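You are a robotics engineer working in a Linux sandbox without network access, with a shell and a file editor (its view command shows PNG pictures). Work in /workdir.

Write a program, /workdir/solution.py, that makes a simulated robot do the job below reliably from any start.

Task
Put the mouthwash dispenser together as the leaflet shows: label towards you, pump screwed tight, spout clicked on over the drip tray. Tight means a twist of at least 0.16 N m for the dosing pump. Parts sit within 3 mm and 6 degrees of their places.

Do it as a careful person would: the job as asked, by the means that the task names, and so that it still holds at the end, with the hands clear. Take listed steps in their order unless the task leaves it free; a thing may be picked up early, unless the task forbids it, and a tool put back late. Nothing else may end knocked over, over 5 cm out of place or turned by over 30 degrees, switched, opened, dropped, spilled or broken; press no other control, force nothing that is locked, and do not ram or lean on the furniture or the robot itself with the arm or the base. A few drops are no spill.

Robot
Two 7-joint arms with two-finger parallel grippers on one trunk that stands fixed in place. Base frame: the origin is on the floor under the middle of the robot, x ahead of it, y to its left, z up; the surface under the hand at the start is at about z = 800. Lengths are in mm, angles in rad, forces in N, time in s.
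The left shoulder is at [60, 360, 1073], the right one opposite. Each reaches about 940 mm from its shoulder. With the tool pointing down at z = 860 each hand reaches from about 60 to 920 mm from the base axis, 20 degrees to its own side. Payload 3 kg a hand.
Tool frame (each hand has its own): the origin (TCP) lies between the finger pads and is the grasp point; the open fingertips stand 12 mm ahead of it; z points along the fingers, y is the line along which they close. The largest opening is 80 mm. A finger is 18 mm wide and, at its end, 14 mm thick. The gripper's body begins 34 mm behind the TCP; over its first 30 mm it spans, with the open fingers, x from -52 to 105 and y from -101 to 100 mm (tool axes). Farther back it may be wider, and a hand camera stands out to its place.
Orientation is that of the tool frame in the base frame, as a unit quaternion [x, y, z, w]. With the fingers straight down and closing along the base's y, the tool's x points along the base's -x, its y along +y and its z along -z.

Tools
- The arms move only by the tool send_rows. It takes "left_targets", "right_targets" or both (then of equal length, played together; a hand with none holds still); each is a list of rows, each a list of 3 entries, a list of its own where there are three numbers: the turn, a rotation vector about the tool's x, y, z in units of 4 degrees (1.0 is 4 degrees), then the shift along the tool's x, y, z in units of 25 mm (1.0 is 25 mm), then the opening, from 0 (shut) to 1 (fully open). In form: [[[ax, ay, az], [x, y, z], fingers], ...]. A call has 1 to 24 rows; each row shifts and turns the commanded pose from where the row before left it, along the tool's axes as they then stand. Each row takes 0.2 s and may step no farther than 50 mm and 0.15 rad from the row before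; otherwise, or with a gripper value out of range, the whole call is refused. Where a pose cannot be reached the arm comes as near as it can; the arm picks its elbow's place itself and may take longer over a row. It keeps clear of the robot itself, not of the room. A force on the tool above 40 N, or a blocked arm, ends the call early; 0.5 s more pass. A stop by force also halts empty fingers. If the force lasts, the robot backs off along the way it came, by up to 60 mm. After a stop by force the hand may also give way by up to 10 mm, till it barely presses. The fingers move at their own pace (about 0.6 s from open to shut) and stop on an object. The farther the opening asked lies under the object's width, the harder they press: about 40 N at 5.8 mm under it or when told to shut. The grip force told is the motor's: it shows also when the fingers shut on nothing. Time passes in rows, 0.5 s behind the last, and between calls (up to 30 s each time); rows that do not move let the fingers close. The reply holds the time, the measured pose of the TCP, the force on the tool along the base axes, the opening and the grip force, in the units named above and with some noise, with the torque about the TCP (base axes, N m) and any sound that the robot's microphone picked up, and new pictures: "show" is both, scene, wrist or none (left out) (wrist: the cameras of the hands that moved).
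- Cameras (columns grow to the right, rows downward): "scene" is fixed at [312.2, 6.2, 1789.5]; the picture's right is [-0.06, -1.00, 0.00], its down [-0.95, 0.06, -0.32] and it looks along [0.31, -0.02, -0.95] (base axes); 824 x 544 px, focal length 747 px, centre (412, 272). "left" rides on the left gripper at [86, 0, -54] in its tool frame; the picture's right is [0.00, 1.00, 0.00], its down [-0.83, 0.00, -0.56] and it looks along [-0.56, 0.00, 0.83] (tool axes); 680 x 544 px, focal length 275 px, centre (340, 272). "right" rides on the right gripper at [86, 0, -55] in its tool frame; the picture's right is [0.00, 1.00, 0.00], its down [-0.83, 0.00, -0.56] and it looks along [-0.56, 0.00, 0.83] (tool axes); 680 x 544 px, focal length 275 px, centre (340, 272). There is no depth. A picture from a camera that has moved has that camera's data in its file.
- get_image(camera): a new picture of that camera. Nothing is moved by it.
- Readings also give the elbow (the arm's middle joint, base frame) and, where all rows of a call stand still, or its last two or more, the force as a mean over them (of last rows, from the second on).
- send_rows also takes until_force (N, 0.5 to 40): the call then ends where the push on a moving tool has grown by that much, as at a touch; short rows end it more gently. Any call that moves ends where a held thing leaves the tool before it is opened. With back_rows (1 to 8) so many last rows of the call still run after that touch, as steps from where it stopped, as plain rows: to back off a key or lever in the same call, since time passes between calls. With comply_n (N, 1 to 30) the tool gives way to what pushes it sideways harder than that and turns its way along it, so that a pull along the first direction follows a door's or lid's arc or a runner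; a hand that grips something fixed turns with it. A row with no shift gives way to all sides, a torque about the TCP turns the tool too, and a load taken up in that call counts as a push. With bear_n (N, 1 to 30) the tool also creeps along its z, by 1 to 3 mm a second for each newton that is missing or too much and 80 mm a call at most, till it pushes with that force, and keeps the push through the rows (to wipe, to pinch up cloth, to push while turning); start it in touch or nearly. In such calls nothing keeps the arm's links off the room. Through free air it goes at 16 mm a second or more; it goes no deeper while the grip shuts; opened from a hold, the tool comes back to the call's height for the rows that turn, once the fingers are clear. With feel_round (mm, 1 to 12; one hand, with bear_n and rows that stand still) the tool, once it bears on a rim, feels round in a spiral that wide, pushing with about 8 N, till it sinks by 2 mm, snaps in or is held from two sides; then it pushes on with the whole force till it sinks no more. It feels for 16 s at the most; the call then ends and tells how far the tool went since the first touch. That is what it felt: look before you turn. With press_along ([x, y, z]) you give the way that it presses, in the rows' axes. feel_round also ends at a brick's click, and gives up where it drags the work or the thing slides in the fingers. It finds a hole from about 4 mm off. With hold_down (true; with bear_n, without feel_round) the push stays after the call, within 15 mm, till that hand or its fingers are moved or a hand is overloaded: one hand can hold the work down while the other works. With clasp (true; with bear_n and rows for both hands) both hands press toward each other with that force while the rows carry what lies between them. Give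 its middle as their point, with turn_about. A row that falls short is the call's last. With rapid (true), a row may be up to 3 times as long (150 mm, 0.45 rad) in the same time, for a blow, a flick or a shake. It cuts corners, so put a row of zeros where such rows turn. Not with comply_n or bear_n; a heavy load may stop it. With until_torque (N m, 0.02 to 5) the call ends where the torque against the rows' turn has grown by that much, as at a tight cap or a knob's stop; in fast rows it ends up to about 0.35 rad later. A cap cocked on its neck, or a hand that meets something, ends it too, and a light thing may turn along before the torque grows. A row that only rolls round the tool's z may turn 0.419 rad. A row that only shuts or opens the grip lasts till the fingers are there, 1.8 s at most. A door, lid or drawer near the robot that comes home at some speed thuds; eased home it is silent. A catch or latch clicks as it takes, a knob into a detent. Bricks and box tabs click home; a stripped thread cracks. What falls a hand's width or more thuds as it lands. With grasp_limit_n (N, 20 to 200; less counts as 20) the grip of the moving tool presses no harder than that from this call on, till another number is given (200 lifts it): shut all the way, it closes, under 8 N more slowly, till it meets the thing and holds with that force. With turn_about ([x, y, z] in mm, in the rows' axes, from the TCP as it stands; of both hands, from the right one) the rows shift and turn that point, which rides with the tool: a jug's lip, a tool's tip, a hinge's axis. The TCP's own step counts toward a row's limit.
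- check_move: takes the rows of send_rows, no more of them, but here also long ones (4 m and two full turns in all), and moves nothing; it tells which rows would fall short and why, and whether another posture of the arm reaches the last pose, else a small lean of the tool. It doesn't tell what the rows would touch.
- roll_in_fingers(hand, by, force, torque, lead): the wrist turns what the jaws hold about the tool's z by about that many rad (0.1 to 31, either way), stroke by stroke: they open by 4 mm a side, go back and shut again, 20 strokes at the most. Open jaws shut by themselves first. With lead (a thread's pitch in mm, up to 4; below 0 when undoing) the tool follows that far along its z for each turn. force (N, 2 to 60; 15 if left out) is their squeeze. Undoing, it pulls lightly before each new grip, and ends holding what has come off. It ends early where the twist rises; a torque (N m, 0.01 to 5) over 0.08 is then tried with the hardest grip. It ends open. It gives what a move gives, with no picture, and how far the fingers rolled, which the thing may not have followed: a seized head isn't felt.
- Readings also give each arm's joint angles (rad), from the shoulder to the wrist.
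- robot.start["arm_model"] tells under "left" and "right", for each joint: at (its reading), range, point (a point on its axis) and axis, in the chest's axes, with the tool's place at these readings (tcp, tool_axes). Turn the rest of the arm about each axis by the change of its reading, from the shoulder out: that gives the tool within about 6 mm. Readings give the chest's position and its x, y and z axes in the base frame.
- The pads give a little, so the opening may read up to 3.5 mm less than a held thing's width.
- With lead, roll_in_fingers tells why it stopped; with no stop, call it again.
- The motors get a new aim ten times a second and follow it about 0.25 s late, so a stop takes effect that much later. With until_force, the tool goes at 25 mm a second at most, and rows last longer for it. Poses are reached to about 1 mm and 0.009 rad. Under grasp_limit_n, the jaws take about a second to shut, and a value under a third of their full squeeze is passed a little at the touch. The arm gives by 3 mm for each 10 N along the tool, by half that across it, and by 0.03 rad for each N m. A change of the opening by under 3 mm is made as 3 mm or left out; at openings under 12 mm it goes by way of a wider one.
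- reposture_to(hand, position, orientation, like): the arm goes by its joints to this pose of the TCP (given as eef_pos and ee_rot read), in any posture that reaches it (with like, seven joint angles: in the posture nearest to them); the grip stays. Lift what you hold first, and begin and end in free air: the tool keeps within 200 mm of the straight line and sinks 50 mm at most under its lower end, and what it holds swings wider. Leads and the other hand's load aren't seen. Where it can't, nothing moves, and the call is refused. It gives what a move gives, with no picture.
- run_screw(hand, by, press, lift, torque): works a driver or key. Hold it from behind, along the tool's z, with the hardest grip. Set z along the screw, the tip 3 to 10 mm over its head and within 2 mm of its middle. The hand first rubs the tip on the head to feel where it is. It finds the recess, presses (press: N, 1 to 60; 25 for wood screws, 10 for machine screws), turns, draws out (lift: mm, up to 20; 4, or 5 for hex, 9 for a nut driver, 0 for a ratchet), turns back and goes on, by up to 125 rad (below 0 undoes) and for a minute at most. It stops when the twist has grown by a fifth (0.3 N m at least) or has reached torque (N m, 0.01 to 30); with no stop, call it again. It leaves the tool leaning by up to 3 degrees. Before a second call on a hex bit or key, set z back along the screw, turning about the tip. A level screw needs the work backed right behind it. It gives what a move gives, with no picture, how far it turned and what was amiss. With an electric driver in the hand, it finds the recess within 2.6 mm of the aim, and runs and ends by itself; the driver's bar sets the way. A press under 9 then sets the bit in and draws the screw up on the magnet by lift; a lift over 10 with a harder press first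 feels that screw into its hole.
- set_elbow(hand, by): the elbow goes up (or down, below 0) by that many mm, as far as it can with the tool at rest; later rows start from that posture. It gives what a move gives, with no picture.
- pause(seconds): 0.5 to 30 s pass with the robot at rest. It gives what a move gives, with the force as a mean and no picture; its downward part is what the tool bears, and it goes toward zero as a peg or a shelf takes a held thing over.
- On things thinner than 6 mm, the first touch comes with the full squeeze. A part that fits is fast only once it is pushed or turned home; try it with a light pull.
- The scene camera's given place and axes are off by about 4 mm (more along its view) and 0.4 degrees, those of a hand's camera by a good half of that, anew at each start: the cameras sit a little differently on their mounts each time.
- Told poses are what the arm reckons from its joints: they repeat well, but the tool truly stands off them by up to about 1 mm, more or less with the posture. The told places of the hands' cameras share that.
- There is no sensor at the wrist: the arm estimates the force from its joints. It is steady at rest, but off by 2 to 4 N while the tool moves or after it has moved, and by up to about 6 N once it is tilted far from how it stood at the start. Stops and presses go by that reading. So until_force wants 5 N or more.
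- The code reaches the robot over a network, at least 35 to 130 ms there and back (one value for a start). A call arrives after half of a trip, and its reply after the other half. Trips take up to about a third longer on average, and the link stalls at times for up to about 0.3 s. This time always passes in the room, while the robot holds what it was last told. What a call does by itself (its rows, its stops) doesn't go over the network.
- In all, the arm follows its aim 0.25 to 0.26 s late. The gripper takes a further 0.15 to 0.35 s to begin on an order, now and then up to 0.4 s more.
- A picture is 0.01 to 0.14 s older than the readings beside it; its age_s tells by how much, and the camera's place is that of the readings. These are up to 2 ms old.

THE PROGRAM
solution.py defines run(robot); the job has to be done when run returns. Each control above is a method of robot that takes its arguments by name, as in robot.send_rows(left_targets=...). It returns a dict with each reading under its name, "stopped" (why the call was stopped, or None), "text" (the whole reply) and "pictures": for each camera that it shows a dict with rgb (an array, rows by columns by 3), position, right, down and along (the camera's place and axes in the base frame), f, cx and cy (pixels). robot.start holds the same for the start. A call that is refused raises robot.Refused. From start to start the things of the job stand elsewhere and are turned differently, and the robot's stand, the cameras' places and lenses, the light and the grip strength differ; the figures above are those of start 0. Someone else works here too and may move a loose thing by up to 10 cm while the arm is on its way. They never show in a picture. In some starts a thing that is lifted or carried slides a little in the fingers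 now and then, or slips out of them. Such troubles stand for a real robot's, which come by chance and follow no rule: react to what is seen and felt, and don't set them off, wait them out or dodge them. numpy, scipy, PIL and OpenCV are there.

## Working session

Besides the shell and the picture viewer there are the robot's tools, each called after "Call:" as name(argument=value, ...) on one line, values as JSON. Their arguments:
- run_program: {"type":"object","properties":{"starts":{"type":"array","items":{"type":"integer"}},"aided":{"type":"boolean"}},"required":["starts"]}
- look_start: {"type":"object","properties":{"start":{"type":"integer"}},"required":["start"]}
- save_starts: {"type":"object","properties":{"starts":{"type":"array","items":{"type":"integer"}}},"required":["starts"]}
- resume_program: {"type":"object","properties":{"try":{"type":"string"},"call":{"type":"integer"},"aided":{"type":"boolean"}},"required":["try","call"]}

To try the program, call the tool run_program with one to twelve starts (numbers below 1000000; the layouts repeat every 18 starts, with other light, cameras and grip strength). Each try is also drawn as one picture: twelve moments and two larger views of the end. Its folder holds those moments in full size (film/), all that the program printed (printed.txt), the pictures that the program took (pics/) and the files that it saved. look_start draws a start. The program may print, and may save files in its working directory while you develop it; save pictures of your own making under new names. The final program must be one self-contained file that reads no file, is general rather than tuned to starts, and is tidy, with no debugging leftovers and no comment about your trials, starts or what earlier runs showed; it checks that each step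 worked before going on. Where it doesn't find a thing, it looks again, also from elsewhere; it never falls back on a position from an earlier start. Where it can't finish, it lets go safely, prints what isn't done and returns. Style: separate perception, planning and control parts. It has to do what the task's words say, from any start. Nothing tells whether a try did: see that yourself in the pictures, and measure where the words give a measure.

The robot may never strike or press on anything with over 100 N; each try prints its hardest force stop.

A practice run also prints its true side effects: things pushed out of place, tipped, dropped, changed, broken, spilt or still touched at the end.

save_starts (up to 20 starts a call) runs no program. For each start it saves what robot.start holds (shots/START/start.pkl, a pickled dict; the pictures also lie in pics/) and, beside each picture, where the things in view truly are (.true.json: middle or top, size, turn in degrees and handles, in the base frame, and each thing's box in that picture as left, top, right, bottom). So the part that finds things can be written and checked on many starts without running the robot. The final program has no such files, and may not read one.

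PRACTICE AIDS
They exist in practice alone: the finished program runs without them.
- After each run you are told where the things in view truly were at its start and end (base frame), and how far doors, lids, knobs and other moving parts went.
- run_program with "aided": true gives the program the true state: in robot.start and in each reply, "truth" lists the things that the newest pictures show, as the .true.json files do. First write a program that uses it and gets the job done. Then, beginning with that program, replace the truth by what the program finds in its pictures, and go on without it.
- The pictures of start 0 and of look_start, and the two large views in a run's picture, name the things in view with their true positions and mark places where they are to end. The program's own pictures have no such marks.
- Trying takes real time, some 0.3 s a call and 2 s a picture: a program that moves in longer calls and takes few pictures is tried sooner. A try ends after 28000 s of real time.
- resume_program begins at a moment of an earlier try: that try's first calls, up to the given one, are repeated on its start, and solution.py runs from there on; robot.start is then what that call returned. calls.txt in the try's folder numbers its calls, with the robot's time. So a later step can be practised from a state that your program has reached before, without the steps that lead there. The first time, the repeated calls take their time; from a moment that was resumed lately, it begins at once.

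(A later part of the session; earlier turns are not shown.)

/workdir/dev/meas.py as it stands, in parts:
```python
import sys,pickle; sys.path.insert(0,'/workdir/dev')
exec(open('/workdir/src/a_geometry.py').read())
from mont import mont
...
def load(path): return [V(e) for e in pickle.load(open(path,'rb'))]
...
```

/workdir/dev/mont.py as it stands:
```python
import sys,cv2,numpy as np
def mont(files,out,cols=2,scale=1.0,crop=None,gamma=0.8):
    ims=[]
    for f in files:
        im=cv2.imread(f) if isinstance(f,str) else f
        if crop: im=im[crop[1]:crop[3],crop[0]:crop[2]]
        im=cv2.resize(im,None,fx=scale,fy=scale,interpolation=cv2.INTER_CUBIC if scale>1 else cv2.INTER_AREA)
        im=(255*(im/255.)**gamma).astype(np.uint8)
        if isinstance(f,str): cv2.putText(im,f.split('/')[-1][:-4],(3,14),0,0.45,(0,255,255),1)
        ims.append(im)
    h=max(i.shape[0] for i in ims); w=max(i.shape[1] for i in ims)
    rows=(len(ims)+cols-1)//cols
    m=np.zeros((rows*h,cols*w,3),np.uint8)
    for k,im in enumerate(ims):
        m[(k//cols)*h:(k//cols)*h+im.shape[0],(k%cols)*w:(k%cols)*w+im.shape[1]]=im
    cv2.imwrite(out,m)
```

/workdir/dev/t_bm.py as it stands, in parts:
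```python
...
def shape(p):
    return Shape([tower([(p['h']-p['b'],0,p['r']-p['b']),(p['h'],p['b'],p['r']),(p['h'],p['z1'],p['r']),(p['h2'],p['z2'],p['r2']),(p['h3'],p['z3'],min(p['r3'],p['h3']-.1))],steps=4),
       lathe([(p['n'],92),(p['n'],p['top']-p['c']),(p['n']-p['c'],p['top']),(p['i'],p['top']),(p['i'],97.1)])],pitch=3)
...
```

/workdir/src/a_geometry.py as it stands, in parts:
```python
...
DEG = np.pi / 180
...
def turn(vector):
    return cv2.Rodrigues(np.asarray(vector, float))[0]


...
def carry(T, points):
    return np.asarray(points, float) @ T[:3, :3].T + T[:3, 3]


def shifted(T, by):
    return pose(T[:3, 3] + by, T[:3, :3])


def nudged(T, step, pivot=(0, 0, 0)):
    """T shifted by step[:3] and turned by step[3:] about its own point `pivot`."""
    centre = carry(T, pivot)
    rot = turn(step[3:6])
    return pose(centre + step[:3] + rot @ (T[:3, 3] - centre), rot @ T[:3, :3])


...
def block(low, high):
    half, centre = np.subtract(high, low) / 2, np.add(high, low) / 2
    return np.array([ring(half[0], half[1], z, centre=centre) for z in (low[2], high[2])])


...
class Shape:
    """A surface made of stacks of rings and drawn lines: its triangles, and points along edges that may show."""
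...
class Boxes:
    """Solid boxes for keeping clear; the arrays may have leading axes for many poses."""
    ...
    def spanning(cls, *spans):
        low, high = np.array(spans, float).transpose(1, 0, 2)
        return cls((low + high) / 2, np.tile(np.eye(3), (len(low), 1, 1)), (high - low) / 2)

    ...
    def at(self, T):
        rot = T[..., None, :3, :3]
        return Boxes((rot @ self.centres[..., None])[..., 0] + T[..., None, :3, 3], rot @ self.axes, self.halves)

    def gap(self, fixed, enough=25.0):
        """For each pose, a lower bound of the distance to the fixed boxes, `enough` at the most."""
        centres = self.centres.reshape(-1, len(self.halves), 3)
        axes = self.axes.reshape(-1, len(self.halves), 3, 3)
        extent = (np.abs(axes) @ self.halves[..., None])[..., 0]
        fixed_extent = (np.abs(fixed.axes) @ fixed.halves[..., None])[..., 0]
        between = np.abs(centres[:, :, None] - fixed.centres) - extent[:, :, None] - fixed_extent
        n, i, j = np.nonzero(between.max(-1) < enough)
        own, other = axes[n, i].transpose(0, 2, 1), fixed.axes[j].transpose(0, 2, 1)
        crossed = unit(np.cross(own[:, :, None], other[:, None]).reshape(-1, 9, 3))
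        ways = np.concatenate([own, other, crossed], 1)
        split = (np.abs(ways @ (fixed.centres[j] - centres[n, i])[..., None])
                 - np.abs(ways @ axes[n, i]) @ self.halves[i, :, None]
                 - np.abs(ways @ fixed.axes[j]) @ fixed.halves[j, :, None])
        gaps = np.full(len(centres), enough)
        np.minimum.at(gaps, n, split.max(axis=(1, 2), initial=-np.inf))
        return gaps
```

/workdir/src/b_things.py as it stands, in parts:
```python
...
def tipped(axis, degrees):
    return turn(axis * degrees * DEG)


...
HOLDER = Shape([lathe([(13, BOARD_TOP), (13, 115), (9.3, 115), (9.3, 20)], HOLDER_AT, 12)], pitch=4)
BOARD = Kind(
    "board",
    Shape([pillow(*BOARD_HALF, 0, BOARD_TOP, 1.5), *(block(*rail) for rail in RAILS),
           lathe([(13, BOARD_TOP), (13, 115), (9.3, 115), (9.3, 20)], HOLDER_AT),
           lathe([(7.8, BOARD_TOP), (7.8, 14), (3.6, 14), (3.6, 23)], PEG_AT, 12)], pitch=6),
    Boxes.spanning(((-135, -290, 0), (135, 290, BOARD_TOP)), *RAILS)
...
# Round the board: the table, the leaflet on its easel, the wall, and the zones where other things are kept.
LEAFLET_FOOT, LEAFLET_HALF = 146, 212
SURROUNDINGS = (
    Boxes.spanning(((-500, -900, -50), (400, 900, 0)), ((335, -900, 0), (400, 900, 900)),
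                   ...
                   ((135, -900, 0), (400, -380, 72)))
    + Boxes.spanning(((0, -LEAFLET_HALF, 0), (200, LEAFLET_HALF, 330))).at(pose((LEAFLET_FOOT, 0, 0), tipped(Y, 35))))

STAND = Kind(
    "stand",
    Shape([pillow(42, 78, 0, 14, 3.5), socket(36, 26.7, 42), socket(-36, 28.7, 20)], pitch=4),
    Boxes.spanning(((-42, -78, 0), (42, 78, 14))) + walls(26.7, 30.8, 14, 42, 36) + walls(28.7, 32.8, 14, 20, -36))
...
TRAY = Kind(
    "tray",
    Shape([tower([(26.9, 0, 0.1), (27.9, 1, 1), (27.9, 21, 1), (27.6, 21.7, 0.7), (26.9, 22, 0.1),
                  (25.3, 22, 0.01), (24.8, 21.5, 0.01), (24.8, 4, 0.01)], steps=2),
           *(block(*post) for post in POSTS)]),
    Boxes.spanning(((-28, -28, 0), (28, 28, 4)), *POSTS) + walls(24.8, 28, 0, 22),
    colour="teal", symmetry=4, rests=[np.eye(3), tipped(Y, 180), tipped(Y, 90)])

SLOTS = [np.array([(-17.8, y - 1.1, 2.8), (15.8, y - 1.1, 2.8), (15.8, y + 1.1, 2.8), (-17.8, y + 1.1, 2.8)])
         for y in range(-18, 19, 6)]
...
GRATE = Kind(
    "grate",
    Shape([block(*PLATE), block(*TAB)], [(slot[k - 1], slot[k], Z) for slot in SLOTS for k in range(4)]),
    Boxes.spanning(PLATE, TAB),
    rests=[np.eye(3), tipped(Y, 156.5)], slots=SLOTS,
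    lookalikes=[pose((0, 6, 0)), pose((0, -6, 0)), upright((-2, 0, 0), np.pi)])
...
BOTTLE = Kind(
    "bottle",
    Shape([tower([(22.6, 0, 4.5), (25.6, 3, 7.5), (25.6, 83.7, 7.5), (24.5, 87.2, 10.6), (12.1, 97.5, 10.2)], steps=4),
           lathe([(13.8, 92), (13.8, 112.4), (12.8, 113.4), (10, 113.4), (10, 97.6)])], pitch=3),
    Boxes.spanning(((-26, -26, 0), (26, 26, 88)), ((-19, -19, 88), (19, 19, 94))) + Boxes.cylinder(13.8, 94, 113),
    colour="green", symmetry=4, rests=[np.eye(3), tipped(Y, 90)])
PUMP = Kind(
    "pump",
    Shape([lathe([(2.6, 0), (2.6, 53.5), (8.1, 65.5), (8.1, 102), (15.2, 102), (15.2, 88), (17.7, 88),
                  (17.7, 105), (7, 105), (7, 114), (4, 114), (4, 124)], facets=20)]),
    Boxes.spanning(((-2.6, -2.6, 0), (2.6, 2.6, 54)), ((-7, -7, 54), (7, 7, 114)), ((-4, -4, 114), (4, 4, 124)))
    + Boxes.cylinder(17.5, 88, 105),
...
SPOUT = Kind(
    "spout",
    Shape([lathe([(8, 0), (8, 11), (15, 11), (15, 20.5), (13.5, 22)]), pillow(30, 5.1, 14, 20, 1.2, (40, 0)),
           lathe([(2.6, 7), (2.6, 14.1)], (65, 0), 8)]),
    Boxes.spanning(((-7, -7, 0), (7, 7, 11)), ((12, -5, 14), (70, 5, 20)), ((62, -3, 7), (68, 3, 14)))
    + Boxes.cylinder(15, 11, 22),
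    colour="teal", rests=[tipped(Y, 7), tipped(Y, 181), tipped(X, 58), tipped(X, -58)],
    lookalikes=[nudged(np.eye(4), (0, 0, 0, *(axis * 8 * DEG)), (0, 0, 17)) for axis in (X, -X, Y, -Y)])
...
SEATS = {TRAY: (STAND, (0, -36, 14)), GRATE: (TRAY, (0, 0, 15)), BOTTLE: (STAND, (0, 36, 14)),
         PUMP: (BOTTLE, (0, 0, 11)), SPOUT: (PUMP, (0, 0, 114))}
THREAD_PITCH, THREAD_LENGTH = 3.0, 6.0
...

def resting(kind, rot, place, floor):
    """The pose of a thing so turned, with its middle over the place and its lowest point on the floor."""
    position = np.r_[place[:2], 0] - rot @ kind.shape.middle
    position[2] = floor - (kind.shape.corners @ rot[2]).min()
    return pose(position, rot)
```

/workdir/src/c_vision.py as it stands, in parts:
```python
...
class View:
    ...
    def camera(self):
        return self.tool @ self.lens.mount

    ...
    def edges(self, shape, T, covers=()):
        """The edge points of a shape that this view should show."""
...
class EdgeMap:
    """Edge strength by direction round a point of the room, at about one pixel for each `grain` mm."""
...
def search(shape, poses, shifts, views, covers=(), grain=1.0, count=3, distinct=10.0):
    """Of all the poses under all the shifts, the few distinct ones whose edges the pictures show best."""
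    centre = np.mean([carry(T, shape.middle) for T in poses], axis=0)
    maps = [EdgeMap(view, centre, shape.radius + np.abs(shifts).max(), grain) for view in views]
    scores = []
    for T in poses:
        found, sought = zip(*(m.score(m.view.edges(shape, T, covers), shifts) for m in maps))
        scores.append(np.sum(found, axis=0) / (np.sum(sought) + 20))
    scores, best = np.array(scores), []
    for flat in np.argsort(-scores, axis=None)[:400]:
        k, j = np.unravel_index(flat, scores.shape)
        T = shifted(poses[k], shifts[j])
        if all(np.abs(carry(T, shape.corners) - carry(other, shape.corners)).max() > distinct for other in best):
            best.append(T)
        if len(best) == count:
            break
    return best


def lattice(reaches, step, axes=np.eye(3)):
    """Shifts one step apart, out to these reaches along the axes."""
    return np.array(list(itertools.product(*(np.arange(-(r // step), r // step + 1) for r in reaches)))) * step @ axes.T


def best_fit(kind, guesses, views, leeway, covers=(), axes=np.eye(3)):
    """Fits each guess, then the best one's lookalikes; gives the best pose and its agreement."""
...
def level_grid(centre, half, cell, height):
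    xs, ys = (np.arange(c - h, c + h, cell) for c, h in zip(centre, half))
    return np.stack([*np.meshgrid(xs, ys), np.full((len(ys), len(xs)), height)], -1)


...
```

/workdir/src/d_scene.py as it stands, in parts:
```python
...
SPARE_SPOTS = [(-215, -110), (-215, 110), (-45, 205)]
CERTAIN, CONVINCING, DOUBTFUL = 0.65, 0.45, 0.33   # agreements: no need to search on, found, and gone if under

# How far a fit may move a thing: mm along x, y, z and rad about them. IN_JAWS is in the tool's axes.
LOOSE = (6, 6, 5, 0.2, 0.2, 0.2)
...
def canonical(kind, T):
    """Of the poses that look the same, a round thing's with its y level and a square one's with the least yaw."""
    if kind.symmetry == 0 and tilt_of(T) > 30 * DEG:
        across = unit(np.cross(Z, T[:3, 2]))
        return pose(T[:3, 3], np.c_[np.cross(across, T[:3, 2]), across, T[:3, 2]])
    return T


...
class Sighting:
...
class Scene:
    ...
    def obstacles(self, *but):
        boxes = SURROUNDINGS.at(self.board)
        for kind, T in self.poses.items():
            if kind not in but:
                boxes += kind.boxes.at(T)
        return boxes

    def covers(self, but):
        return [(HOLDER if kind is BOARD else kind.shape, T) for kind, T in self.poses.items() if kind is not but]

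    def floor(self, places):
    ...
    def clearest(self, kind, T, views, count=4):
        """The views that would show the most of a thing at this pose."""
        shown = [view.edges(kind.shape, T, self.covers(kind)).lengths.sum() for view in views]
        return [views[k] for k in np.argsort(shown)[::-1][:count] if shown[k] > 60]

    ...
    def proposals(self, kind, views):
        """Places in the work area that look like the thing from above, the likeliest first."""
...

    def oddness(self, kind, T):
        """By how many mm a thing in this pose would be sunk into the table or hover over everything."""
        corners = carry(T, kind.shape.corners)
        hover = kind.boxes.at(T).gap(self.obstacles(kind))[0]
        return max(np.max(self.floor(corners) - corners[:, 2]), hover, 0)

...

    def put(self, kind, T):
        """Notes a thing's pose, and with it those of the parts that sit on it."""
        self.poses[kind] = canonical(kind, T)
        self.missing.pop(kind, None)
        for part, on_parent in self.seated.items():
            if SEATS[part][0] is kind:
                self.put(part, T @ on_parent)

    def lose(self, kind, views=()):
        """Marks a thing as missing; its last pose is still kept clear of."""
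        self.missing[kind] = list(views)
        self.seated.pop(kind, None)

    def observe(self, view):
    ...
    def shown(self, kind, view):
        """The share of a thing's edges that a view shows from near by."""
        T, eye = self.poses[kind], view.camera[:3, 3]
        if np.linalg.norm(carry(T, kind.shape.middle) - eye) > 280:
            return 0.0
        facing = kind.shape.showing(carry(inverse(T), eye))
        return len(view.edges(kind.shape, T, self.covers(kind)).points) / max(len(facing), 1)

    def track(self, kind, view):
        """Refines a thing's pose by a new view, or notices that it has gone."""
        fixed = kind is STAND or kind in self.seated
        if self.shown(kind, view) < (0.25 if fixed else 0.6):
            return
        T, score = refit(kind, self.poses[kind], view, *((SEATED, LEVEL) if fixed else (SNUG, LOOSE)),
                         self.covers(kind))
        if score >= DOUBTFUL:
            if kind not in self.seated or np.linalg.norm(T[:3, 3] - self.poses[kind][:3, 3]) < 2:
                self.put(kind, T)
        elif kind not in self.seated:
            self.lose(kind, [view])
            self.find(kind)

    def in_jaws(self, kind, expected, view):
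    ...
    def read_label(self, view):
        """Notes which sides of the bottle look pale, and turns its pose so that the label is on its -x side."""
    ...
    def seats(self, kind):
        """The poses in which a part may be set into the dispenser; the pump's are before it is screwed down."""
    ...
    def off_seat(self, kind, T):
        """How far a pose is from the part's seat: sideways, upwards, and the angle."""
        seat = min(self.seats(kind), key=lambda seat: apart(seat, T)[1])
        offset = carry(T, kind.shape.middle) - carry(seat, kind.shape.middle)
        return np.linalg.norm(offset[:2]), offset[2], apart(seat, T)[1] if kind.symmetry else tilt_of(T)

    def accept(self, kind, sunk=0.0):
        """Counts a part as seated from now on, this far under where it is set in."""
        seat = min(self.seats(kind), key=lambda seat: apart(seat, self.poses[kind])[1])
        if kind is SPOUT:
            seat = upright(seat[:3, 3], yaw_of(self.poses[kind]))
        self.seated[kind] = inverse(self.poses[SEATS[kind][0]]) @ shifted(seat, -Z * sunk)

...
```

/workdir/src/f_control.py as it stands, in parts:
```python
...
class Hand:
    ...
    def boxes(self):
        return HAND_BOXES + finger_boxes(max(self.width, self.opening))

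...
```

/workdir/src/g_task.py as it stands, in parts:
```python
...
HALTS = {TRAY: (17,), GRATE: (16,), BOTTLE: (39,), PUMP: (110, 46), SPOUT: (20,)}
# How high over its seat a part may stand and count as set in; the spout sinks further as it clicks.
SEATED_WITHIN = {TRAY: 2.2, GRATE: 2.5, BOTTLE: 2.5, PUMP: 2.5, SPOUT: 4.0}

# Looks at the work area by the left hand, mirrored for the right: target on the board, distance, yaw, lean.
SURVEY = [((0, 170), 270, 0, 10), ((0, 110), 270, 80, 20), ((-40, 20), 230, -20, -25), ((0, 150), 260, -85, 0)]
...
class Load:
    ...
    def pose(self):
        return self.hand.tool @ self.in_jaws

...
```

View /workdir/runs/020_start58/film.png

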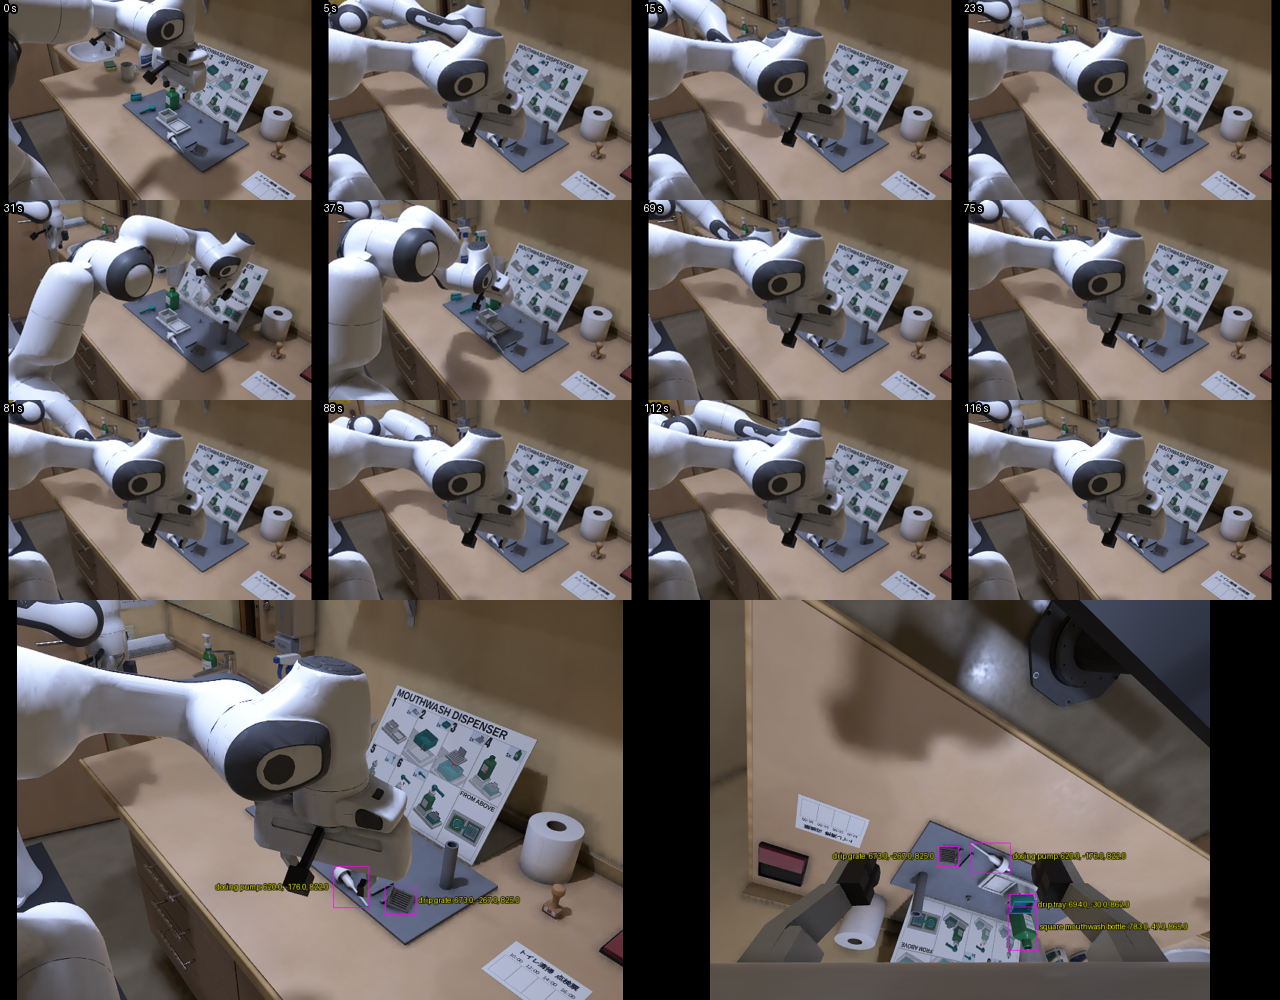

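```bash
cd /workdir; sed -n 1,75p runs/020_start57/printed.txt | cut -c1-170; cat runs/020_start57/calls.txt | sed -n 30,50p | cut -c1-200
```

```text
   43   find stand True [699.3  89.8 828.2] tilt 0
   43   find bottle True [795.2 184.  864.5] tilt 0
   43   find tray True [593.8 336.8 817.9] tilt 11
   43   find spout True [797.4 311.  818.7] tilt 7
   43   find grate True [617.9 137.2 820.5] tilt 0
   43   find pump True [619.7  -5.4 822.3] tilt 81
   43 TAKE tray
   43    plan tray 63 holds; lS 0.1(0.1), lS 0.1(0.1), lS 0.1(0.1), lS 0.4(0.3)
   76   look 9 l [578.8 336.3 897.3] head -51 lean 11 | tray 0.76 [0.2 0.4 0.1]
   79   look 10 l [586.8 335.1 858.4] head -50 lean 11 | tray 0.72 [ 0.3  0.1 -0.1]
   86    jaws 0 -> 55.4
   88    stop: the held thing left the tool; the commanded p  [589.3 335.5 846.2] F [ 0.8 -2.  -1.7] w 44.2
Setback: the left hand was stopped: stopped in row 4 (left hand): the held thing left the tool; the commanded pose is now the measured one.
Setback: the tray slipped out of the jaws.
   91   look 11 l [626.1 337.8 976.8] head -0 lean 10 | 
   96   look 12 l [594.3 370.5 975.9] head 80 lean 10 | 
   96   find tray True [596.6 340.8 816.7] tilt 11
   96 TAKE tray
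   96    plan tray 61 holds; lS 0.1(0.1), lS 0.1(0.1), lS 0.1(0.1), lS 0.4(0.3)
  103   look 13 l [582.  340.3 896.5] head -52 lean 11 | tray 0.77 [ 1.  -0.7 -0.9]
  106   look 14 l [589.4 339.6 856.9] head -52 lean 11 | tray 0.77 [ 0.8 -1.2 -0.7]
  113    jaws 0 -> 55.4
  115   look 15 l [591.4 338.9 845.8] head -52 lean 11 | tray 0.71 [ 0.6 -0.6  0.6]
  115    plan tray 1 holds; lS 0.0(0.0)
  120 SEAT tray
  121   look 16 l [699.5  52.  867.7] head -90 lean 1 | stand 0.71 [0.  0.3 0.4], bottle 0.71 [ 0.2 -0.  -0.5], grate 0.83 [0.3 0.3 0.6], pump 0.51 [-0.2  0.6  0.1], tray
  127    stop: the force on the tool changed by as much as w  [699.8  52.  850.7] F [-0.1 -1.3  0.2] w 55.2
  127    off seat tray 0.7 -0.1 0.3
  127    off seat tray 0.7 -0.1 0.3
  128    jaws 65 -> 65.3
  131   look 17 l [699.6  51.1 910.5] head -90 lean 1 | stand 0.74 [ 0.2 -0.   0.5], bottle 0.60 [ 0.2 -0.  -0.5], grate 0.75 [0.3 0.1 0.7], pump 0.52 [0.  0.5 0.1], tray
  131    off seat tray 0.4 -0.6 0.4
  131 TAKE grate
  131    plan grate 29 holds; lS 0.8(0.0), rS 0.8(0.0), lS 1.3(0.3), rS 1.3(0.3)
  137   look 18 l [617.6 116.5 900.2] head 178 lean 0 | stand 0.76 [ 0.3 -0.2  0.4], grate 0.78 [0.5 0.1 0.6], pump 0.60 [ 0.2  0.5 -0. ], tray 0.78 [ 0.3 -1.   0.2]
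  141   look 19 l [618.4 115.9 860.4] head 178 lean 0 | stand 0.77 [ 0.3 -0.3  0.4], grate 0.77 [ 0.8 -0.1  0.6], pump 0.60 [ 0.3  0.4 -0. ], tray 0.75 [ 0.4 -1.1  0.3]
  146    jaws 0 -> 2.4
  148   look 20 l [618.1 116.  848. ] head 178 lean 1 | stand 0.76 [ 0.3 -0.4  0.4], pump 0.54 [ 0.3  0.3 -0. ], tray 0.71 [ 0.3 -1.3  0.3], grate 0.80 [0.4 0.1 0.5]
  148    plan grate 1 holds; lS 1.1(0.0)
  154 SEAT grate
  155   look 21 l [721.2  53.9 875.2] head -90 lean 1 | stand 0.78 [0.2 0.1 0.5], bottle 0.51 [ 0.2 -0.  -0.5], pump 0.59 [ 0.3  0.5 -0.2], tray 0.81 [ 0.2 -0.8  0.4], gr
  161    stop: the force on the tool changed by as much as w  [721.7  54.8 859.1] F [ 0.4 -0.7  1.1] w 2.4
  161    off seat grate 0.5 0.4 0.1
  161    off seat grate 0.5 0.4 0.1
  162    jaws 12 -> 12.5
  165   look 22 l [721.9  55.7 919. ] head -90 lean 1 | stand 0.78 [0.2 0.2 0.6], bottle 0.60 [ 0.2 -0.  -0.5], tray 0.60 [ 0.3 -0.6  0.4], grate 0.85 [0.4 0.6 0.7]
  165    off seat grate 0.2 0.3 0.2
  165 TAKE bottle
  165    plan bottle 37 holds; lS 0.0(0.0), lS 0.0(0.0), lS 0.4(0.2), lS 0.4(0.2)
  170   look 23 l [795.4 183.4 962.2] head -41 lean 0 | bottle 0.83 [ 0.2  0.1 -0.5]
  173   look 24 l [794.6 184.  921.8] head -41 lean 1 | stand 0.68 [-0.2  0.3  0.5], bottle 0.80 [ 0.1 -0.3 -0.3], spout 0.78 [ 0.3 -0.1  0.5]
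  181    jaws 0 -> 51.4
  183    stop: the held thing left the tool; the commanded p  [794.9 182.8 916.6] F [-0.2 -1.4  7.6] w 26.2
Setback: the left hand was stopped: stopped in row 4 (left hand): the held thing left the tool; the commanded pose is now the measured one.
Setback: the bottle slipped out of the jaws.
Setback: the left hand fell short by 5 mm.
  188   look 25 l [798.2 185.7 987.8] head 0 lean 0 | bottle? 0.35 [ -1.   -3.2 -72.1]
  192    stop: the held thing left the tool; the commanded p  [798.4 210.9 986.5] F [ 0.5 -0.2 -2. ] w 0.0
Setback: the left hand was stopped: stopped in row 11 (left hand): the held thing left the tool; the commanded pose is now the measured one.
  196   look 26 l [798.1 185.3 989. ] head -0 lean 0 | bottle? 0.35 [-2.  -8.2 -0.1]
  196   find bottle True [796.4 191.3 866.1] tilt 0
  196 TAKE bottle
  208   look 27 l [ 763.6  150.7 1001.3] head 54 lean 20 | stand 0.79 [-0.  -0.   0.4]
  219   look 28 l [ 799.2  181.3 1000.8] head 159 lean 0 | bottle 0.82 [ 0.5 -0.1 -0.9]
  224   look 29 l [ 816.3  213.7 1002.2] head -112 lean 10 | bottle 0.73 [ 0.5 -0.1 -0.9]
  224    plan bottle 37 holds; lS 0.0(0.0), lS 0.0(0.0), lS 0.4(0.2), lS 0.4(0.2)
  227   look 30 l [797.3 191.3 961.1] head -126 lean 0 | spout 0.84 [ 0.6 -0.1  0.4], bottle 0.76 [ 0.4 -0.1 -0.8]
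  230   look 31 l [797.3 190.7 921.4] head -127 lean 1 | spout 0.84 [0.6 0.1 0.4], bottle 0.72 [ 0.3 -0.1 -0.5]
  238    jaws 0 -> 51.4
  240   look 32 l [796.7 190.7 909.7] head -126 lean 1 | spout 0.84 [ 0.5 -0.   0.4], bottle 0.76 [-0.2 -0.3 -0.2]
  240    plan bottle 1 holds; lS 0.0(0.0)
  248 SEAT bottle
  248   look 33 l [699.5 125.5 945.6] head -0 lean 1 | stand 0.65 [ 0.1 -0.1  0.4], pump 0.76 [-0.1  0.5 -0.2], tray 0.49 [ 0.  -0.9  0.3], grate 0.79 [ 0.1 -0.   0.4], b
  255    stop: the force on the tool changed by as much as w  [699.6 125.8 928.9] F [-0.4 -0.9 -0.9] w 51.4
  258    stop: the force on the tool changed by as much as w  [699.7 125.8 906.2] F [-0.3 -0.1 -0.3] w 51.4
30 75.6 s send_rows
31 76.4 s send_rows
32 78.3 s send_rows
33 79.2 s send_rows
34 80.5 s send_rows
35 81.6 s send_rows
36 82.6 s send_rows
37 84.6 s send_rows
38 86.3 s send_rows
39 87.7 s send_rows
40 87.9 s check_move
41 90.5 s send_rows
42 91.4 s send_rows
43 91.7 s check_move
44 95.1 s send_rows
45 95.9 s send_rows
46 97.4 s check_move
47 102.2 s send_rows
48 103.0 s send_rows
49 105.0 s send_rows
50 105.8 s send_rows
```

```bash
cd /workdir; ls -la --time-style=full-iso runs/020_start5*/printed.txt | cut -c30-; cat dev/lib.py dev/d.py; python - <<'E'
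import pickle
L=pickle.load(open('runs/020_start58/log.pkl','rb'))
print(L[-1]['truth']['drip tray'])
E
```

```text
 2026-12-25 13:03:27.794810688 +0000 runs/020_start54/printed.txt
 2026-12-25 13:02:30.721758623 +0000 runs/020_start55/printed.txt
 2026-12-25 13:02:35.336781516 +0000 runs/020_start56/printed.txt
 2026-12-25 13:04:04.608158814 +0000 runs/020_start57/printed.txt
 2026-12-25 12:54:19.720757823 +0000 runs/020_start58/printed.txt
 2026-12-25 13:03:16.136783467 +0000 runs/020_start59/printed.txt
import sys,glob,pickle,time,os
sys.path.insert(0,'/workdir/dev')
for _f in sorted(glob.glob('/workdir/src/[a-z]_*.py')): exec(compile(open(_f).read(),_f,'exec'))
from mont import mont
np.set_printoptions(precision=1,suppress=True,linewidth=200)
LAY=pickle.load(open('/workdir/dev/layouts.pkl','rb'))
TN={'tray':'drip tray','grate':'drip grate','bottle':'square mouthwash bottle','pump':'dosing pump','spout':'pump spout','stand':'dispenser stand','board':'grey work board'}
def start_views(s):
    d=pickle.load(open(f'/workdir/shots/{s}/start.pkl','rb')); out=[]
    for h in ('left','right'):
        tool=pose(d[h+'_eef_pos'],Rotation.from_quat(d[h+'_ee_rot']).as_matrix())
        out.append(View(d['pictures'][h],tool[:3,3],80,Lens(inverse(tool)@camera_pose(d['pictures'][h]))))
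    return out
def draw(v,pairs,size=500,pad=15,covers=(),text='',full=False):
    uv=np.vstack([v.edges(sh,T,covers).pixels for sh,T in pairs]); H,W=v.rgb.shape[:2]
    if len(uv)==0 or full: lo,hi=np.array([0,0]),np.array([W,H])
    else: lo=np.clip(uv.min(0)-pad,0,(W-20,H-20)).astype(int); hi=np.clip(uv.max(0)+pad,lo+10,(W,H)).astype(int)
    scale=size/max(hi-lo)
    im=cv2.resize(np.ascontiguousarray(v.rgb[lo[1]:hi[1],lo[0]:hi[0],::-1]),None,fx=scale,fy=scale,interpolation=cv2.INTER_CUBIC)
    im=(255*(im/255.)**.7).astype(np.uint8).copy()
    for q in (uv-lo+.5)*scale-.5:
        cv2.circle(im,(int(q[0]*16),int(q[1]*16)),12,(0,0,255),-1,cv2.LINE_AA,4)
    cv2.putText(im,text,(3,14),0,.45,(0,255,255),1)
    return im
def load_survey(folder):
    log=pickle.load(open(folder+'/log.pkl','rb')); lenses={}; views=[]
    for e in log:
        lenses.setdefault(e['hand'],Lens(e['told']))
        views.append(View(e['pic'],e['tcp'],e['width'],lenses[e['hand']]))
    return views,lenses
SURVEYS=sorted(glob.glob('/workdir/runs/01[456]_start*'),key=lambda f:int(f.split('start')[1])%18)
def err(kind,T,s):
    t=LAY[s%18][TN[kind.name]]; d=carry(T,kind.shape.middle)-t['centre']
    if kind is PUMP: yaw=np.arctan2(-T[1,2],-T[0,2])
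    elif kind is SPOUT: yaw=np.arctan2(T[1,0],T[0,0])
    else: yaw=yaw_of(T)-np.pi/2
    return d,wrap(yaw/DEG-t['yaw'],90 if kind.symmetry==4 else 360),tilt_of(T)/DEG-t['tilt']
KINDS={k.name:k for k in (STAND,*PARTS)}
def load_log(folder):
    log=pickle.load(open(folder+'/log.pkl','rb'))
    for e in log:
        L=Lens(e['told']); L.mount=[x for x in log if x['hand']==e['hand']][-1]['mount']
        e['view']=View(e['pic'],e['tcp'],e['width'],L); e['P']={KINDS[n]:T for n,T in e['poses'].items()}
    return {e['n']:e for e in log}
def covers_of(e,k): return [(j.shape,U) for j,U in e['P'].items() if j is not k]+[(HOLDER,e['board'])]
def zoom(v,k,T,cov,size=640,H=560):
    ed=v.edges(k.shape,T,cov); m,s=v.match(ed,1.0); g=s*np.exp(-(m/1.3)**2)
    uv=ed.pixels; lo=np.maximum(uv.min(0)-10,0).astype(int); hi=np.minimum(uv.max(0)+10,v.size).astype(int); sc=min(size/(hi-lo)[0],H/(hi-lo)[1])
    im=cv2.resize(np.ascontiguousarray(v.rgb[lo[1]:hi[1],lo[0]:hi[0],::-1]),None,fx=sc,fy=sc,interpolation=cv2.INTER_CUBIC); im=(255*(im/255.)**.6).astype(np.uint8).copy()
    for q,a in zip((uv-lo+.5)*sc-.5,g): cv2.circle(im,(int(q[0]*16),int(q[1]*16)),20,(0,int(255*a),255),-1,cv2.LINE_AA,4)
    c=np.zeros((H,size,3),np.uint8); c[:min(H,im.shape[0]),:min(size,im.shape[1])]=im[:H,:size]; return c
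def sheet(ims,cols):
    ims=list(ims)
    while len(ims)%cols: ims.append(np.zeros_like(ims[0]))
    cv2.imwrite('/workdir/v/a.png',np.vstack([np.hstack(ims[i:i+cols]) for i in range(0,len(ims),cols)]))
def truth_pose(e,k):
    t=e['truth'][TN[k.name]]; T=e['P'][k]; return shifted(T,np.array(t['centre'])-carry(T,k.shape.middle))
import sys,cv2,numpy as np,glob
run=sorted(glob.glob('/workdir/runs/*'+sys.argv[1]))[-1]; cols=int(sys.argv[2]); sc=float(sys.argv[3])
ims=[cv2.resize(cv2.imread(f'{run}/dbg{int(n):03d}.jpg')[:470],None,fx=sc,fy=sc,interpolation=cv2.INTER_AREA if sc<1 else cv2.INTER_CUBIC) for n in sys.argv[4:]]
while len(ims)%cols: ims.append(np.zeros_like(ims[0]))
cv2.imwrite('/workdir/v/a.png',np.vstack([np.hstack(ims[i:i+cols]) for i in range(0,len(ims),cols)]))
{'name': 'drip tray', 'centre': [694.0, -30.0, 862.0], 'size': [56.0, 56.0, 22.0], 'yaw': 30.0, 'tilt': 0, 'foot_top_z': [851.0, 873.0]}
```

```bash
cd /workdir; cp -r src /tmp/src_020; python - <<'E'
import re
def sub(path, old, new, count=1):
    s=open(path).read(); assert old in s, (path, old[:60]); open(path,'w').write(s.replace(old,new,count))

# ---------- geometry
sub('src/a_geometry.py','''    def gap(self, fixed, enough=25.0):''','''    def tops(self, places):
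        """The height of the highest box over each place (x, y)."""
        local = np.einsum("...nj,njk->...nk", np.dstack([places, np.zeros(places.shape[:2])])[..., None, :]
                          - self.centres, self.axes)
        faces = [(sign * self.halves - local) / (self.axes[:, 2] + 1e-9) for sign in (1, -1)]
        enter, leave = np.minimum(*faces).max(-1), np.maximum(*faces).min(-1)
        return np.where(leave > enter, leave, 0).max(-1)

    def gap(self, fixed, enough=25.0):''')

# ---------- things
sub('src/b_things.py','''LEAFLET_FOOT, LEAFLET_HALF = 146, 212
''','''EASEL = pose((146, 0, 0), tipped(Y, 35))
LEAFLET = Shape([carry(EASEL, block((0, -212, 0), (2, 212, 330)))], pitch=50)
''')
sub('src/b_things.py','''    + Boxes.spanning(((0, -LEAFLET_HALF, 0), (200, LEAFLET_HALF, 330))).at(pose((LEAFLET_FOOT, 0, 0), tipped(Y, 35))))''',
'''    + Boxes.spanning(((0, -212, 0), (200, 212, 330))).at(EASEL))''')
sub('src/b_things.py','''rests=[np.eye(3), tipped(Y, 156.5)], slots=SLOTS,''','''rests=[np.eye(3), tipped(Y, 156.5), tipped(Y, 84), tipped(X, 90), tipped(X, -90)], slots=SLOTS,''')
sub('src/b_things.py','''colour="teal", rests=[tipped(Y, 7), tipped(Y, 181), tipped(X, 58), tipped(X, -58)],''',
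'''colour="teal",
    rests=[tipped(Y, 7), tipped(Y, 181), *(tipped(Y, 8) @ tipped(X, roll) for roll in (58, -58, 90, -90))],''')
sub('src/b_things.py','''def resting(kind, rot, place, floor):''','''def attitudes(kind, step):
    """Every way a thing can be tipped, one step apart, but for those that look the same."""
    span, rots = 2 * np.pi / kind.symmetry if kind.symmetry else 0, []
    for slope in np.arange(0, np.pi, step):
        count = max(1, round(span * np.sin(slope) / step))
        rots += [turn(Y * slope) @ turn(Z * span * k / count) for k in range(count)]
    return rots


def resting(kind, rot, place, floor):''')

# ---------- vision
sub('src/c_vision.py','''    """Of all the poses under all the shifts, the few distinct ones whose edges the pictures show best."""
    centre = np.mean([carry(T, shape.middle) for T in poses], axis=0)
    maps = [EdgeMap(view, centre, shape.radius + np.abs(shifts).max(), grain) for view in views]
    scores = []
    for T in poses:
        found, sought = zip(*(m.score(m.view.edges(shape, T, covers), shifts) for m in maps))
''','''    """Of all the poses under all (or their own) shifts, the few distinct ones whose edges the pictures show best."""
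    centre = np.mean([carry(T, shape.middle) for T in poses], axis=0)
    maps = [EdgeMap(view, centre, shape.radius + np.abs(shifts).max(), grain) for view in views]
    shifts, scores = np.broadcast_to(shifts, (len(poses), *np.shape(shifts)[-2:])), []
    for T, own in zip(poses, shifts):
        found, sought = zip(*(m.score(m.view.edges(shape, T, covers), own) for m in maps))
''')
sub('src/c_vision.py','T = shifted(poses[k], shifts[j])','T = shifted(poses[k], shifts[k, j])')

# ---------- scene
s=open('src/d_scene.py').read()
a=s.index('    def oddness(self'); b=s.index('    def put(self')
s=s[:a]+'''    def sighting(self, kind, guesses, views):
        """The best of these guesses, fitted; it counts for less if it hovers or is sunk into something."""
        views, covers = self.clearest(kind, guesses[0], views), self.covers(kind)
        if not views:
            return Sighting(guesses[0], 0.0, 0.0)
        T, score = best_fit(kind, guesses, views, LOOSE, covers)
        if not self.sits(kind, T):
            score -= 0.04 * max(abs(kind.boxes.at(T).gap(self.obstacles(kind))[0]) - 3.5, 0)
        length = np.mean([view.edges(kind.shape, T, covers).spans.sum() for view in views])
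        return Sighting(T, score, (score - DOUBTFUL) * length)

    def let_down(self, kind, rots, place, reach):
        """For a thing turned in each of these ways: a pose at the place, and shifts that lay it on what is about."""
        half, cell = reach + kind.shape.radius + 3, 1.5
        heights = self.obstacles(kind).tops(level_grid(place[:2], (half, half), cell, 0)[..., :2])
        spots, poses, shifts = lattice((reach, reach, 0), 3), [], []
        for rot in rots:
            T = resting(kind, rot, place, 0)
            points = carry(T, kind.shape.points[::len(kind.shape.points) // 150 + 1])
            cells = ((points[:, :2] + spots[:, None, :2] - place[:2] + half) / cell + 0.5).astype(int)
            lifts = (heights[cells[..., 1], cells[..., 0]] - points[:, 2]).max(1)
            poses.append(shifted(T, Z * np.median(lifts)))
            shifts.append(spots + Z * np.clip(lifts - np.median(lifts), -70, 70)[:, None])
        return poses, np.array(shifts)

    def examine(self, kind, place, rests, views):
        """The best sighting of a thing that lies near a place in about one of these ways."""
        rots = [turn(Z * yaw * DEG) @ rest for rest in rests
                for yaw in range(0, 360 // max(kind.symmetry * (abs(rest[2, 2]) > 0.999), 1), 10)]
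        poses, shifts = self.let_down(kind, rots, place, 0.45 * kind.shape.radius + 12)
        near, covers, guesses = self.clearest(kind, poses[0], views, 3), self.covers(kind), []
        tilts = [np.zeros(3)] + [turn(Z * a * DEG) @ X * 12 * DEG for a in range(0, 360, 45)]
        for T in search(kind.shape, poses, shifts, near, covers, 2, 2 + (len(rests) > 1), 20) if near else ():
            tilted = [nudged(T, np.r_[0, 0, 0, tilt + Z * a * DEG], kind.shape.middle)
                      for tilt in tilts for a in (-4, 4)]
            guesses += [T, *search(kind.shape, tilted, lattice((6, 6, 4), 2) * (1, 1, 2), near, covers, count=1)]
        return self.sighting(kind, guesses or poses[:1], views)

    def sightings(self, kind, views):
        """Ever more thorough searches: in its seat, lying as usual, lying in another way, leaning on something."""
        places = self.proposals(kind, views)
        if kind in self.poses:
            places.insert(0, carry(self.poses[kind], kind.shape.middle))
        if self.can_seat(kind):
            places += [carry(self.poses[STAND], SEATS[part][1]) for part in (TRAY, BOTTLE)]
            yield self.sighting(kind, self.seats(kind)[:1], views)
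        for place in places:
            yield self.examine(kind, place, kind.rests[:1], views)
        for place in places if len(kind.rests) > 1 else ():
            yield self.examine(kind, place, kind.rests[1:], views)

    def find(self, kind):
        """Searches the views for a missing thing; a doubtful sighting is kept as a place to look at."""
        views, found = self.missing[kind][-8:], []
        for sighting in self.sightings(kind, views):
            found.append(sighting)
            if sighting.agreement > CERTAIN:
                break
        best = max(found, key=lambda sighting: sighting.weight, default=None)
        if best is None or best.agreement < DOUBTFUL:
            return False
        middle = carry(best.pose, kind.shape.middle)
        if len(kind.rests) > 1:
            best = max(best, self.examine(kind, middle, kind.rests[1:], views), key=lambda sighting: sighting.weight)
        close = sum(np.linalg.norm(view.camera[:3, 3] - middle) < NEAR for view in views)
        if best.agreement < (CONVINCING if close > 2 else CERTAIN):
            self.poses[kind] = canonical(kind, best.pose)
            return False
        self.put(kind, best.pose)
        if kind is BOTTLE:
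            self.faces[:] = 0
            for view in views:
                self.read_label(view)
        return True

'''+s[b:]
open('src/d_scene.py','w').write(s)
sub('src/d_scene.py','''CERTAIN, CONVINCING''','''NEAR = 280.0                         # from this far a camera shows a part well
CERTAIN, CONVINCING''')
sub('src/d_scene.py','''- eye) > 280:''','''- eye) > NEAR:''')
sub('src/d_scene.py','''        return [(HOLDER if kind is BOARD else kind.shape, T) for kind, T in self.poses.items() if kind is not but]
''','''        things = [(kind.shape, T) for kind, T in self.poses.items() if kind not in (but, BOARD, *self.missing)]
        return [(HOLDER, self.board), (LEAFLET, self.board), *things]
''')
sub('src/d_scene.py','''        """Marks a thing as missing; its last pose is still kept clear of."""
        self.missing[kind] = list(views)
        self.seated.pop(kind, None)
''','''        """Marks a thing and the parts that sit on it as missing; their last poses are still kept clear of."""
        self.missing[kind] = list(views)
        self.seated.pop(kind, None)
        for part in [part for part in self.seated if SEATS[part][0] is kind]:
            self.lose(part, views)
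''')
sub('src/d_scene.py','''            self.lose(kind, [view])
            self.find(kind)
''','''            self.lose(kind, [view])
''')
sub('src/d_scene.py','''    def accept(self, kind, sunk=0.0):''','''    def can_seat(self, kind):
        """Whether what a part sits on is in its place."""
        return kind in SEATS and STAND not in self.missing and SEATS[kind][0] in (STAND, *self.seated)

    def sits(self, kind, T):
        if not self.can_seat(kind):
            return False
        sideways, upwards, angle = self.off_seat(kind, T)
        return sideways < 3.5 and -THREAD_LENGTH - 4 < upwards < SEATED_WITHIN[kind] and angle < 4.5 * DEG

    def accept(self, kind, sunk=0.0):''')
sub('src/d_scene.py','''# How far a fit may move''','''# How high over its seat a part may stand and count as set in; the spout sinks further as it clicks.
SEATED_WITHIN = {TRAY: 2.2, GRATE: 2.5, BOTTLE: 2.5, PUMP: 2.5, SPOUT: 4.0}

# How far a fit may move''')
sub('src/g_task.py','''# How high over its seat a part may stand and count as set in; the spout sinks further as it clicks.
SEATED_WITHIN = {TRAY: 2.2, GRATE: 2.5, BOTTLE: 2.5, PUMP: 2.5, SPOUT: 4.0}
''','')
E
grep -n "LEAFLET_" src/*.py; sed -n 1,200p dev/t_mc.py | head -60; cat dev/t_find.py
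```

```text
import sys
src=open('/workdir/dev/t_plan.py').read().split("if __name__")[0]; exec(src)
d=pickle.load(open('/workdir/shots/0/start.pkl','rb')); arms=[Arm(h,d) for h in ('left','right')]
rng=np.random.default_rng(0); n=bad=0
for rep in range(3):
  for s in range(18):
    B,P=layout(s); P[STAND]=B@STAND_ON_BOARD
    for kind in PARTS:
        obs=(SURROUNDINGS+BOARD.boxes).at(B)
        for k,T in P.items():
            if k is not kind: obs=obs+k.boxes.at(T)
        for _ in range(100):
            a=rng.uniform(0,7); c=carry(P[kind],kind.shape.middle)+rng.uniform(40,100)*np.array([np.cos(a),np.sin(a),0])
            T=resting(kind,turn(Z*rng.uniform(-.6,.6))@P[kind][:3,:3],c,800); Q=carry(T,kind.shape.points); T=shifted(T,Z*(floor_at(B,Q)-Q[:,2]).max())
            if kind.boxes.at(shifted(T,Z*9)).gap(obs)[0]>6: break
        h=holds_on(kind,T,arms,obs); n+=1
        if not h: bad+=1; print(s,kind.name,'none',carry(inverse(B),c),B[:3,3])
        base,off=SEATS[kind]; P[kind]=pose(carry(P[base],off))
print(n,bad)
from lib import *
import multiprocessing as mp
def one(folder):
    s=int(folder.split('start')[1]); views,lenses=load_survey(folder); sc=Scene(); t=time.time()
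    for v in views:
        if v.lens.quality<.75: v.lens.calibrate(v,80)
    assert sc.find_board(start_views(s%18))
    for v in views: sc.observe(v)
    sc.find(STAND); sc.calibrate(views); out=['%2d %.2f %.2f %s'%(s,*[apart(l.mount,l.told)[1]/DEG for l in lenses.values()],sc.poses[STAND][:3,3]+(0,0,21)-LAY[s%18]['dispenser stand']['centre'])]; t1=time.time()
    for k in (BOTTLE,TRAY,SPOUT,GRATE,PUMP):
        if sc.find(k):
            d,y,tl=err(k,sc.poses[k],s); a=agreement(k,sc.poses[k],sc.clearest(k,sc.poses[k],views,3),sc.covers(k))
            out.append('%s %.2f %.1f %3.0f%s'%(k.name,a,np.linalg.norm(d),y,'!' if np.linalg.norm(d)>2.5 or abs(y)>5 else ''))
        else: out.append(k.name+' MISSING')
    print(' | '.join(out),'%.0f+%.0fs'%(t1-t,time.time()-t1),flush=True)
    return folder,({k.name:T for k,T in sc.poses.items()},{h:l.mount for h,l in lenses.items()})
if __name__=='__main__':
    fs=[f for f in SURVEYS if len(sys.argv)<2 or f.split('start')[1] in sys.argv[1:]]
    with mp.Pool(2) as p: r=dict(p.map(one,fs,1))
    if len(sys.argv)<2: pickle.dump(r,open('/workdir/dev/found.pkl','wb'))
```

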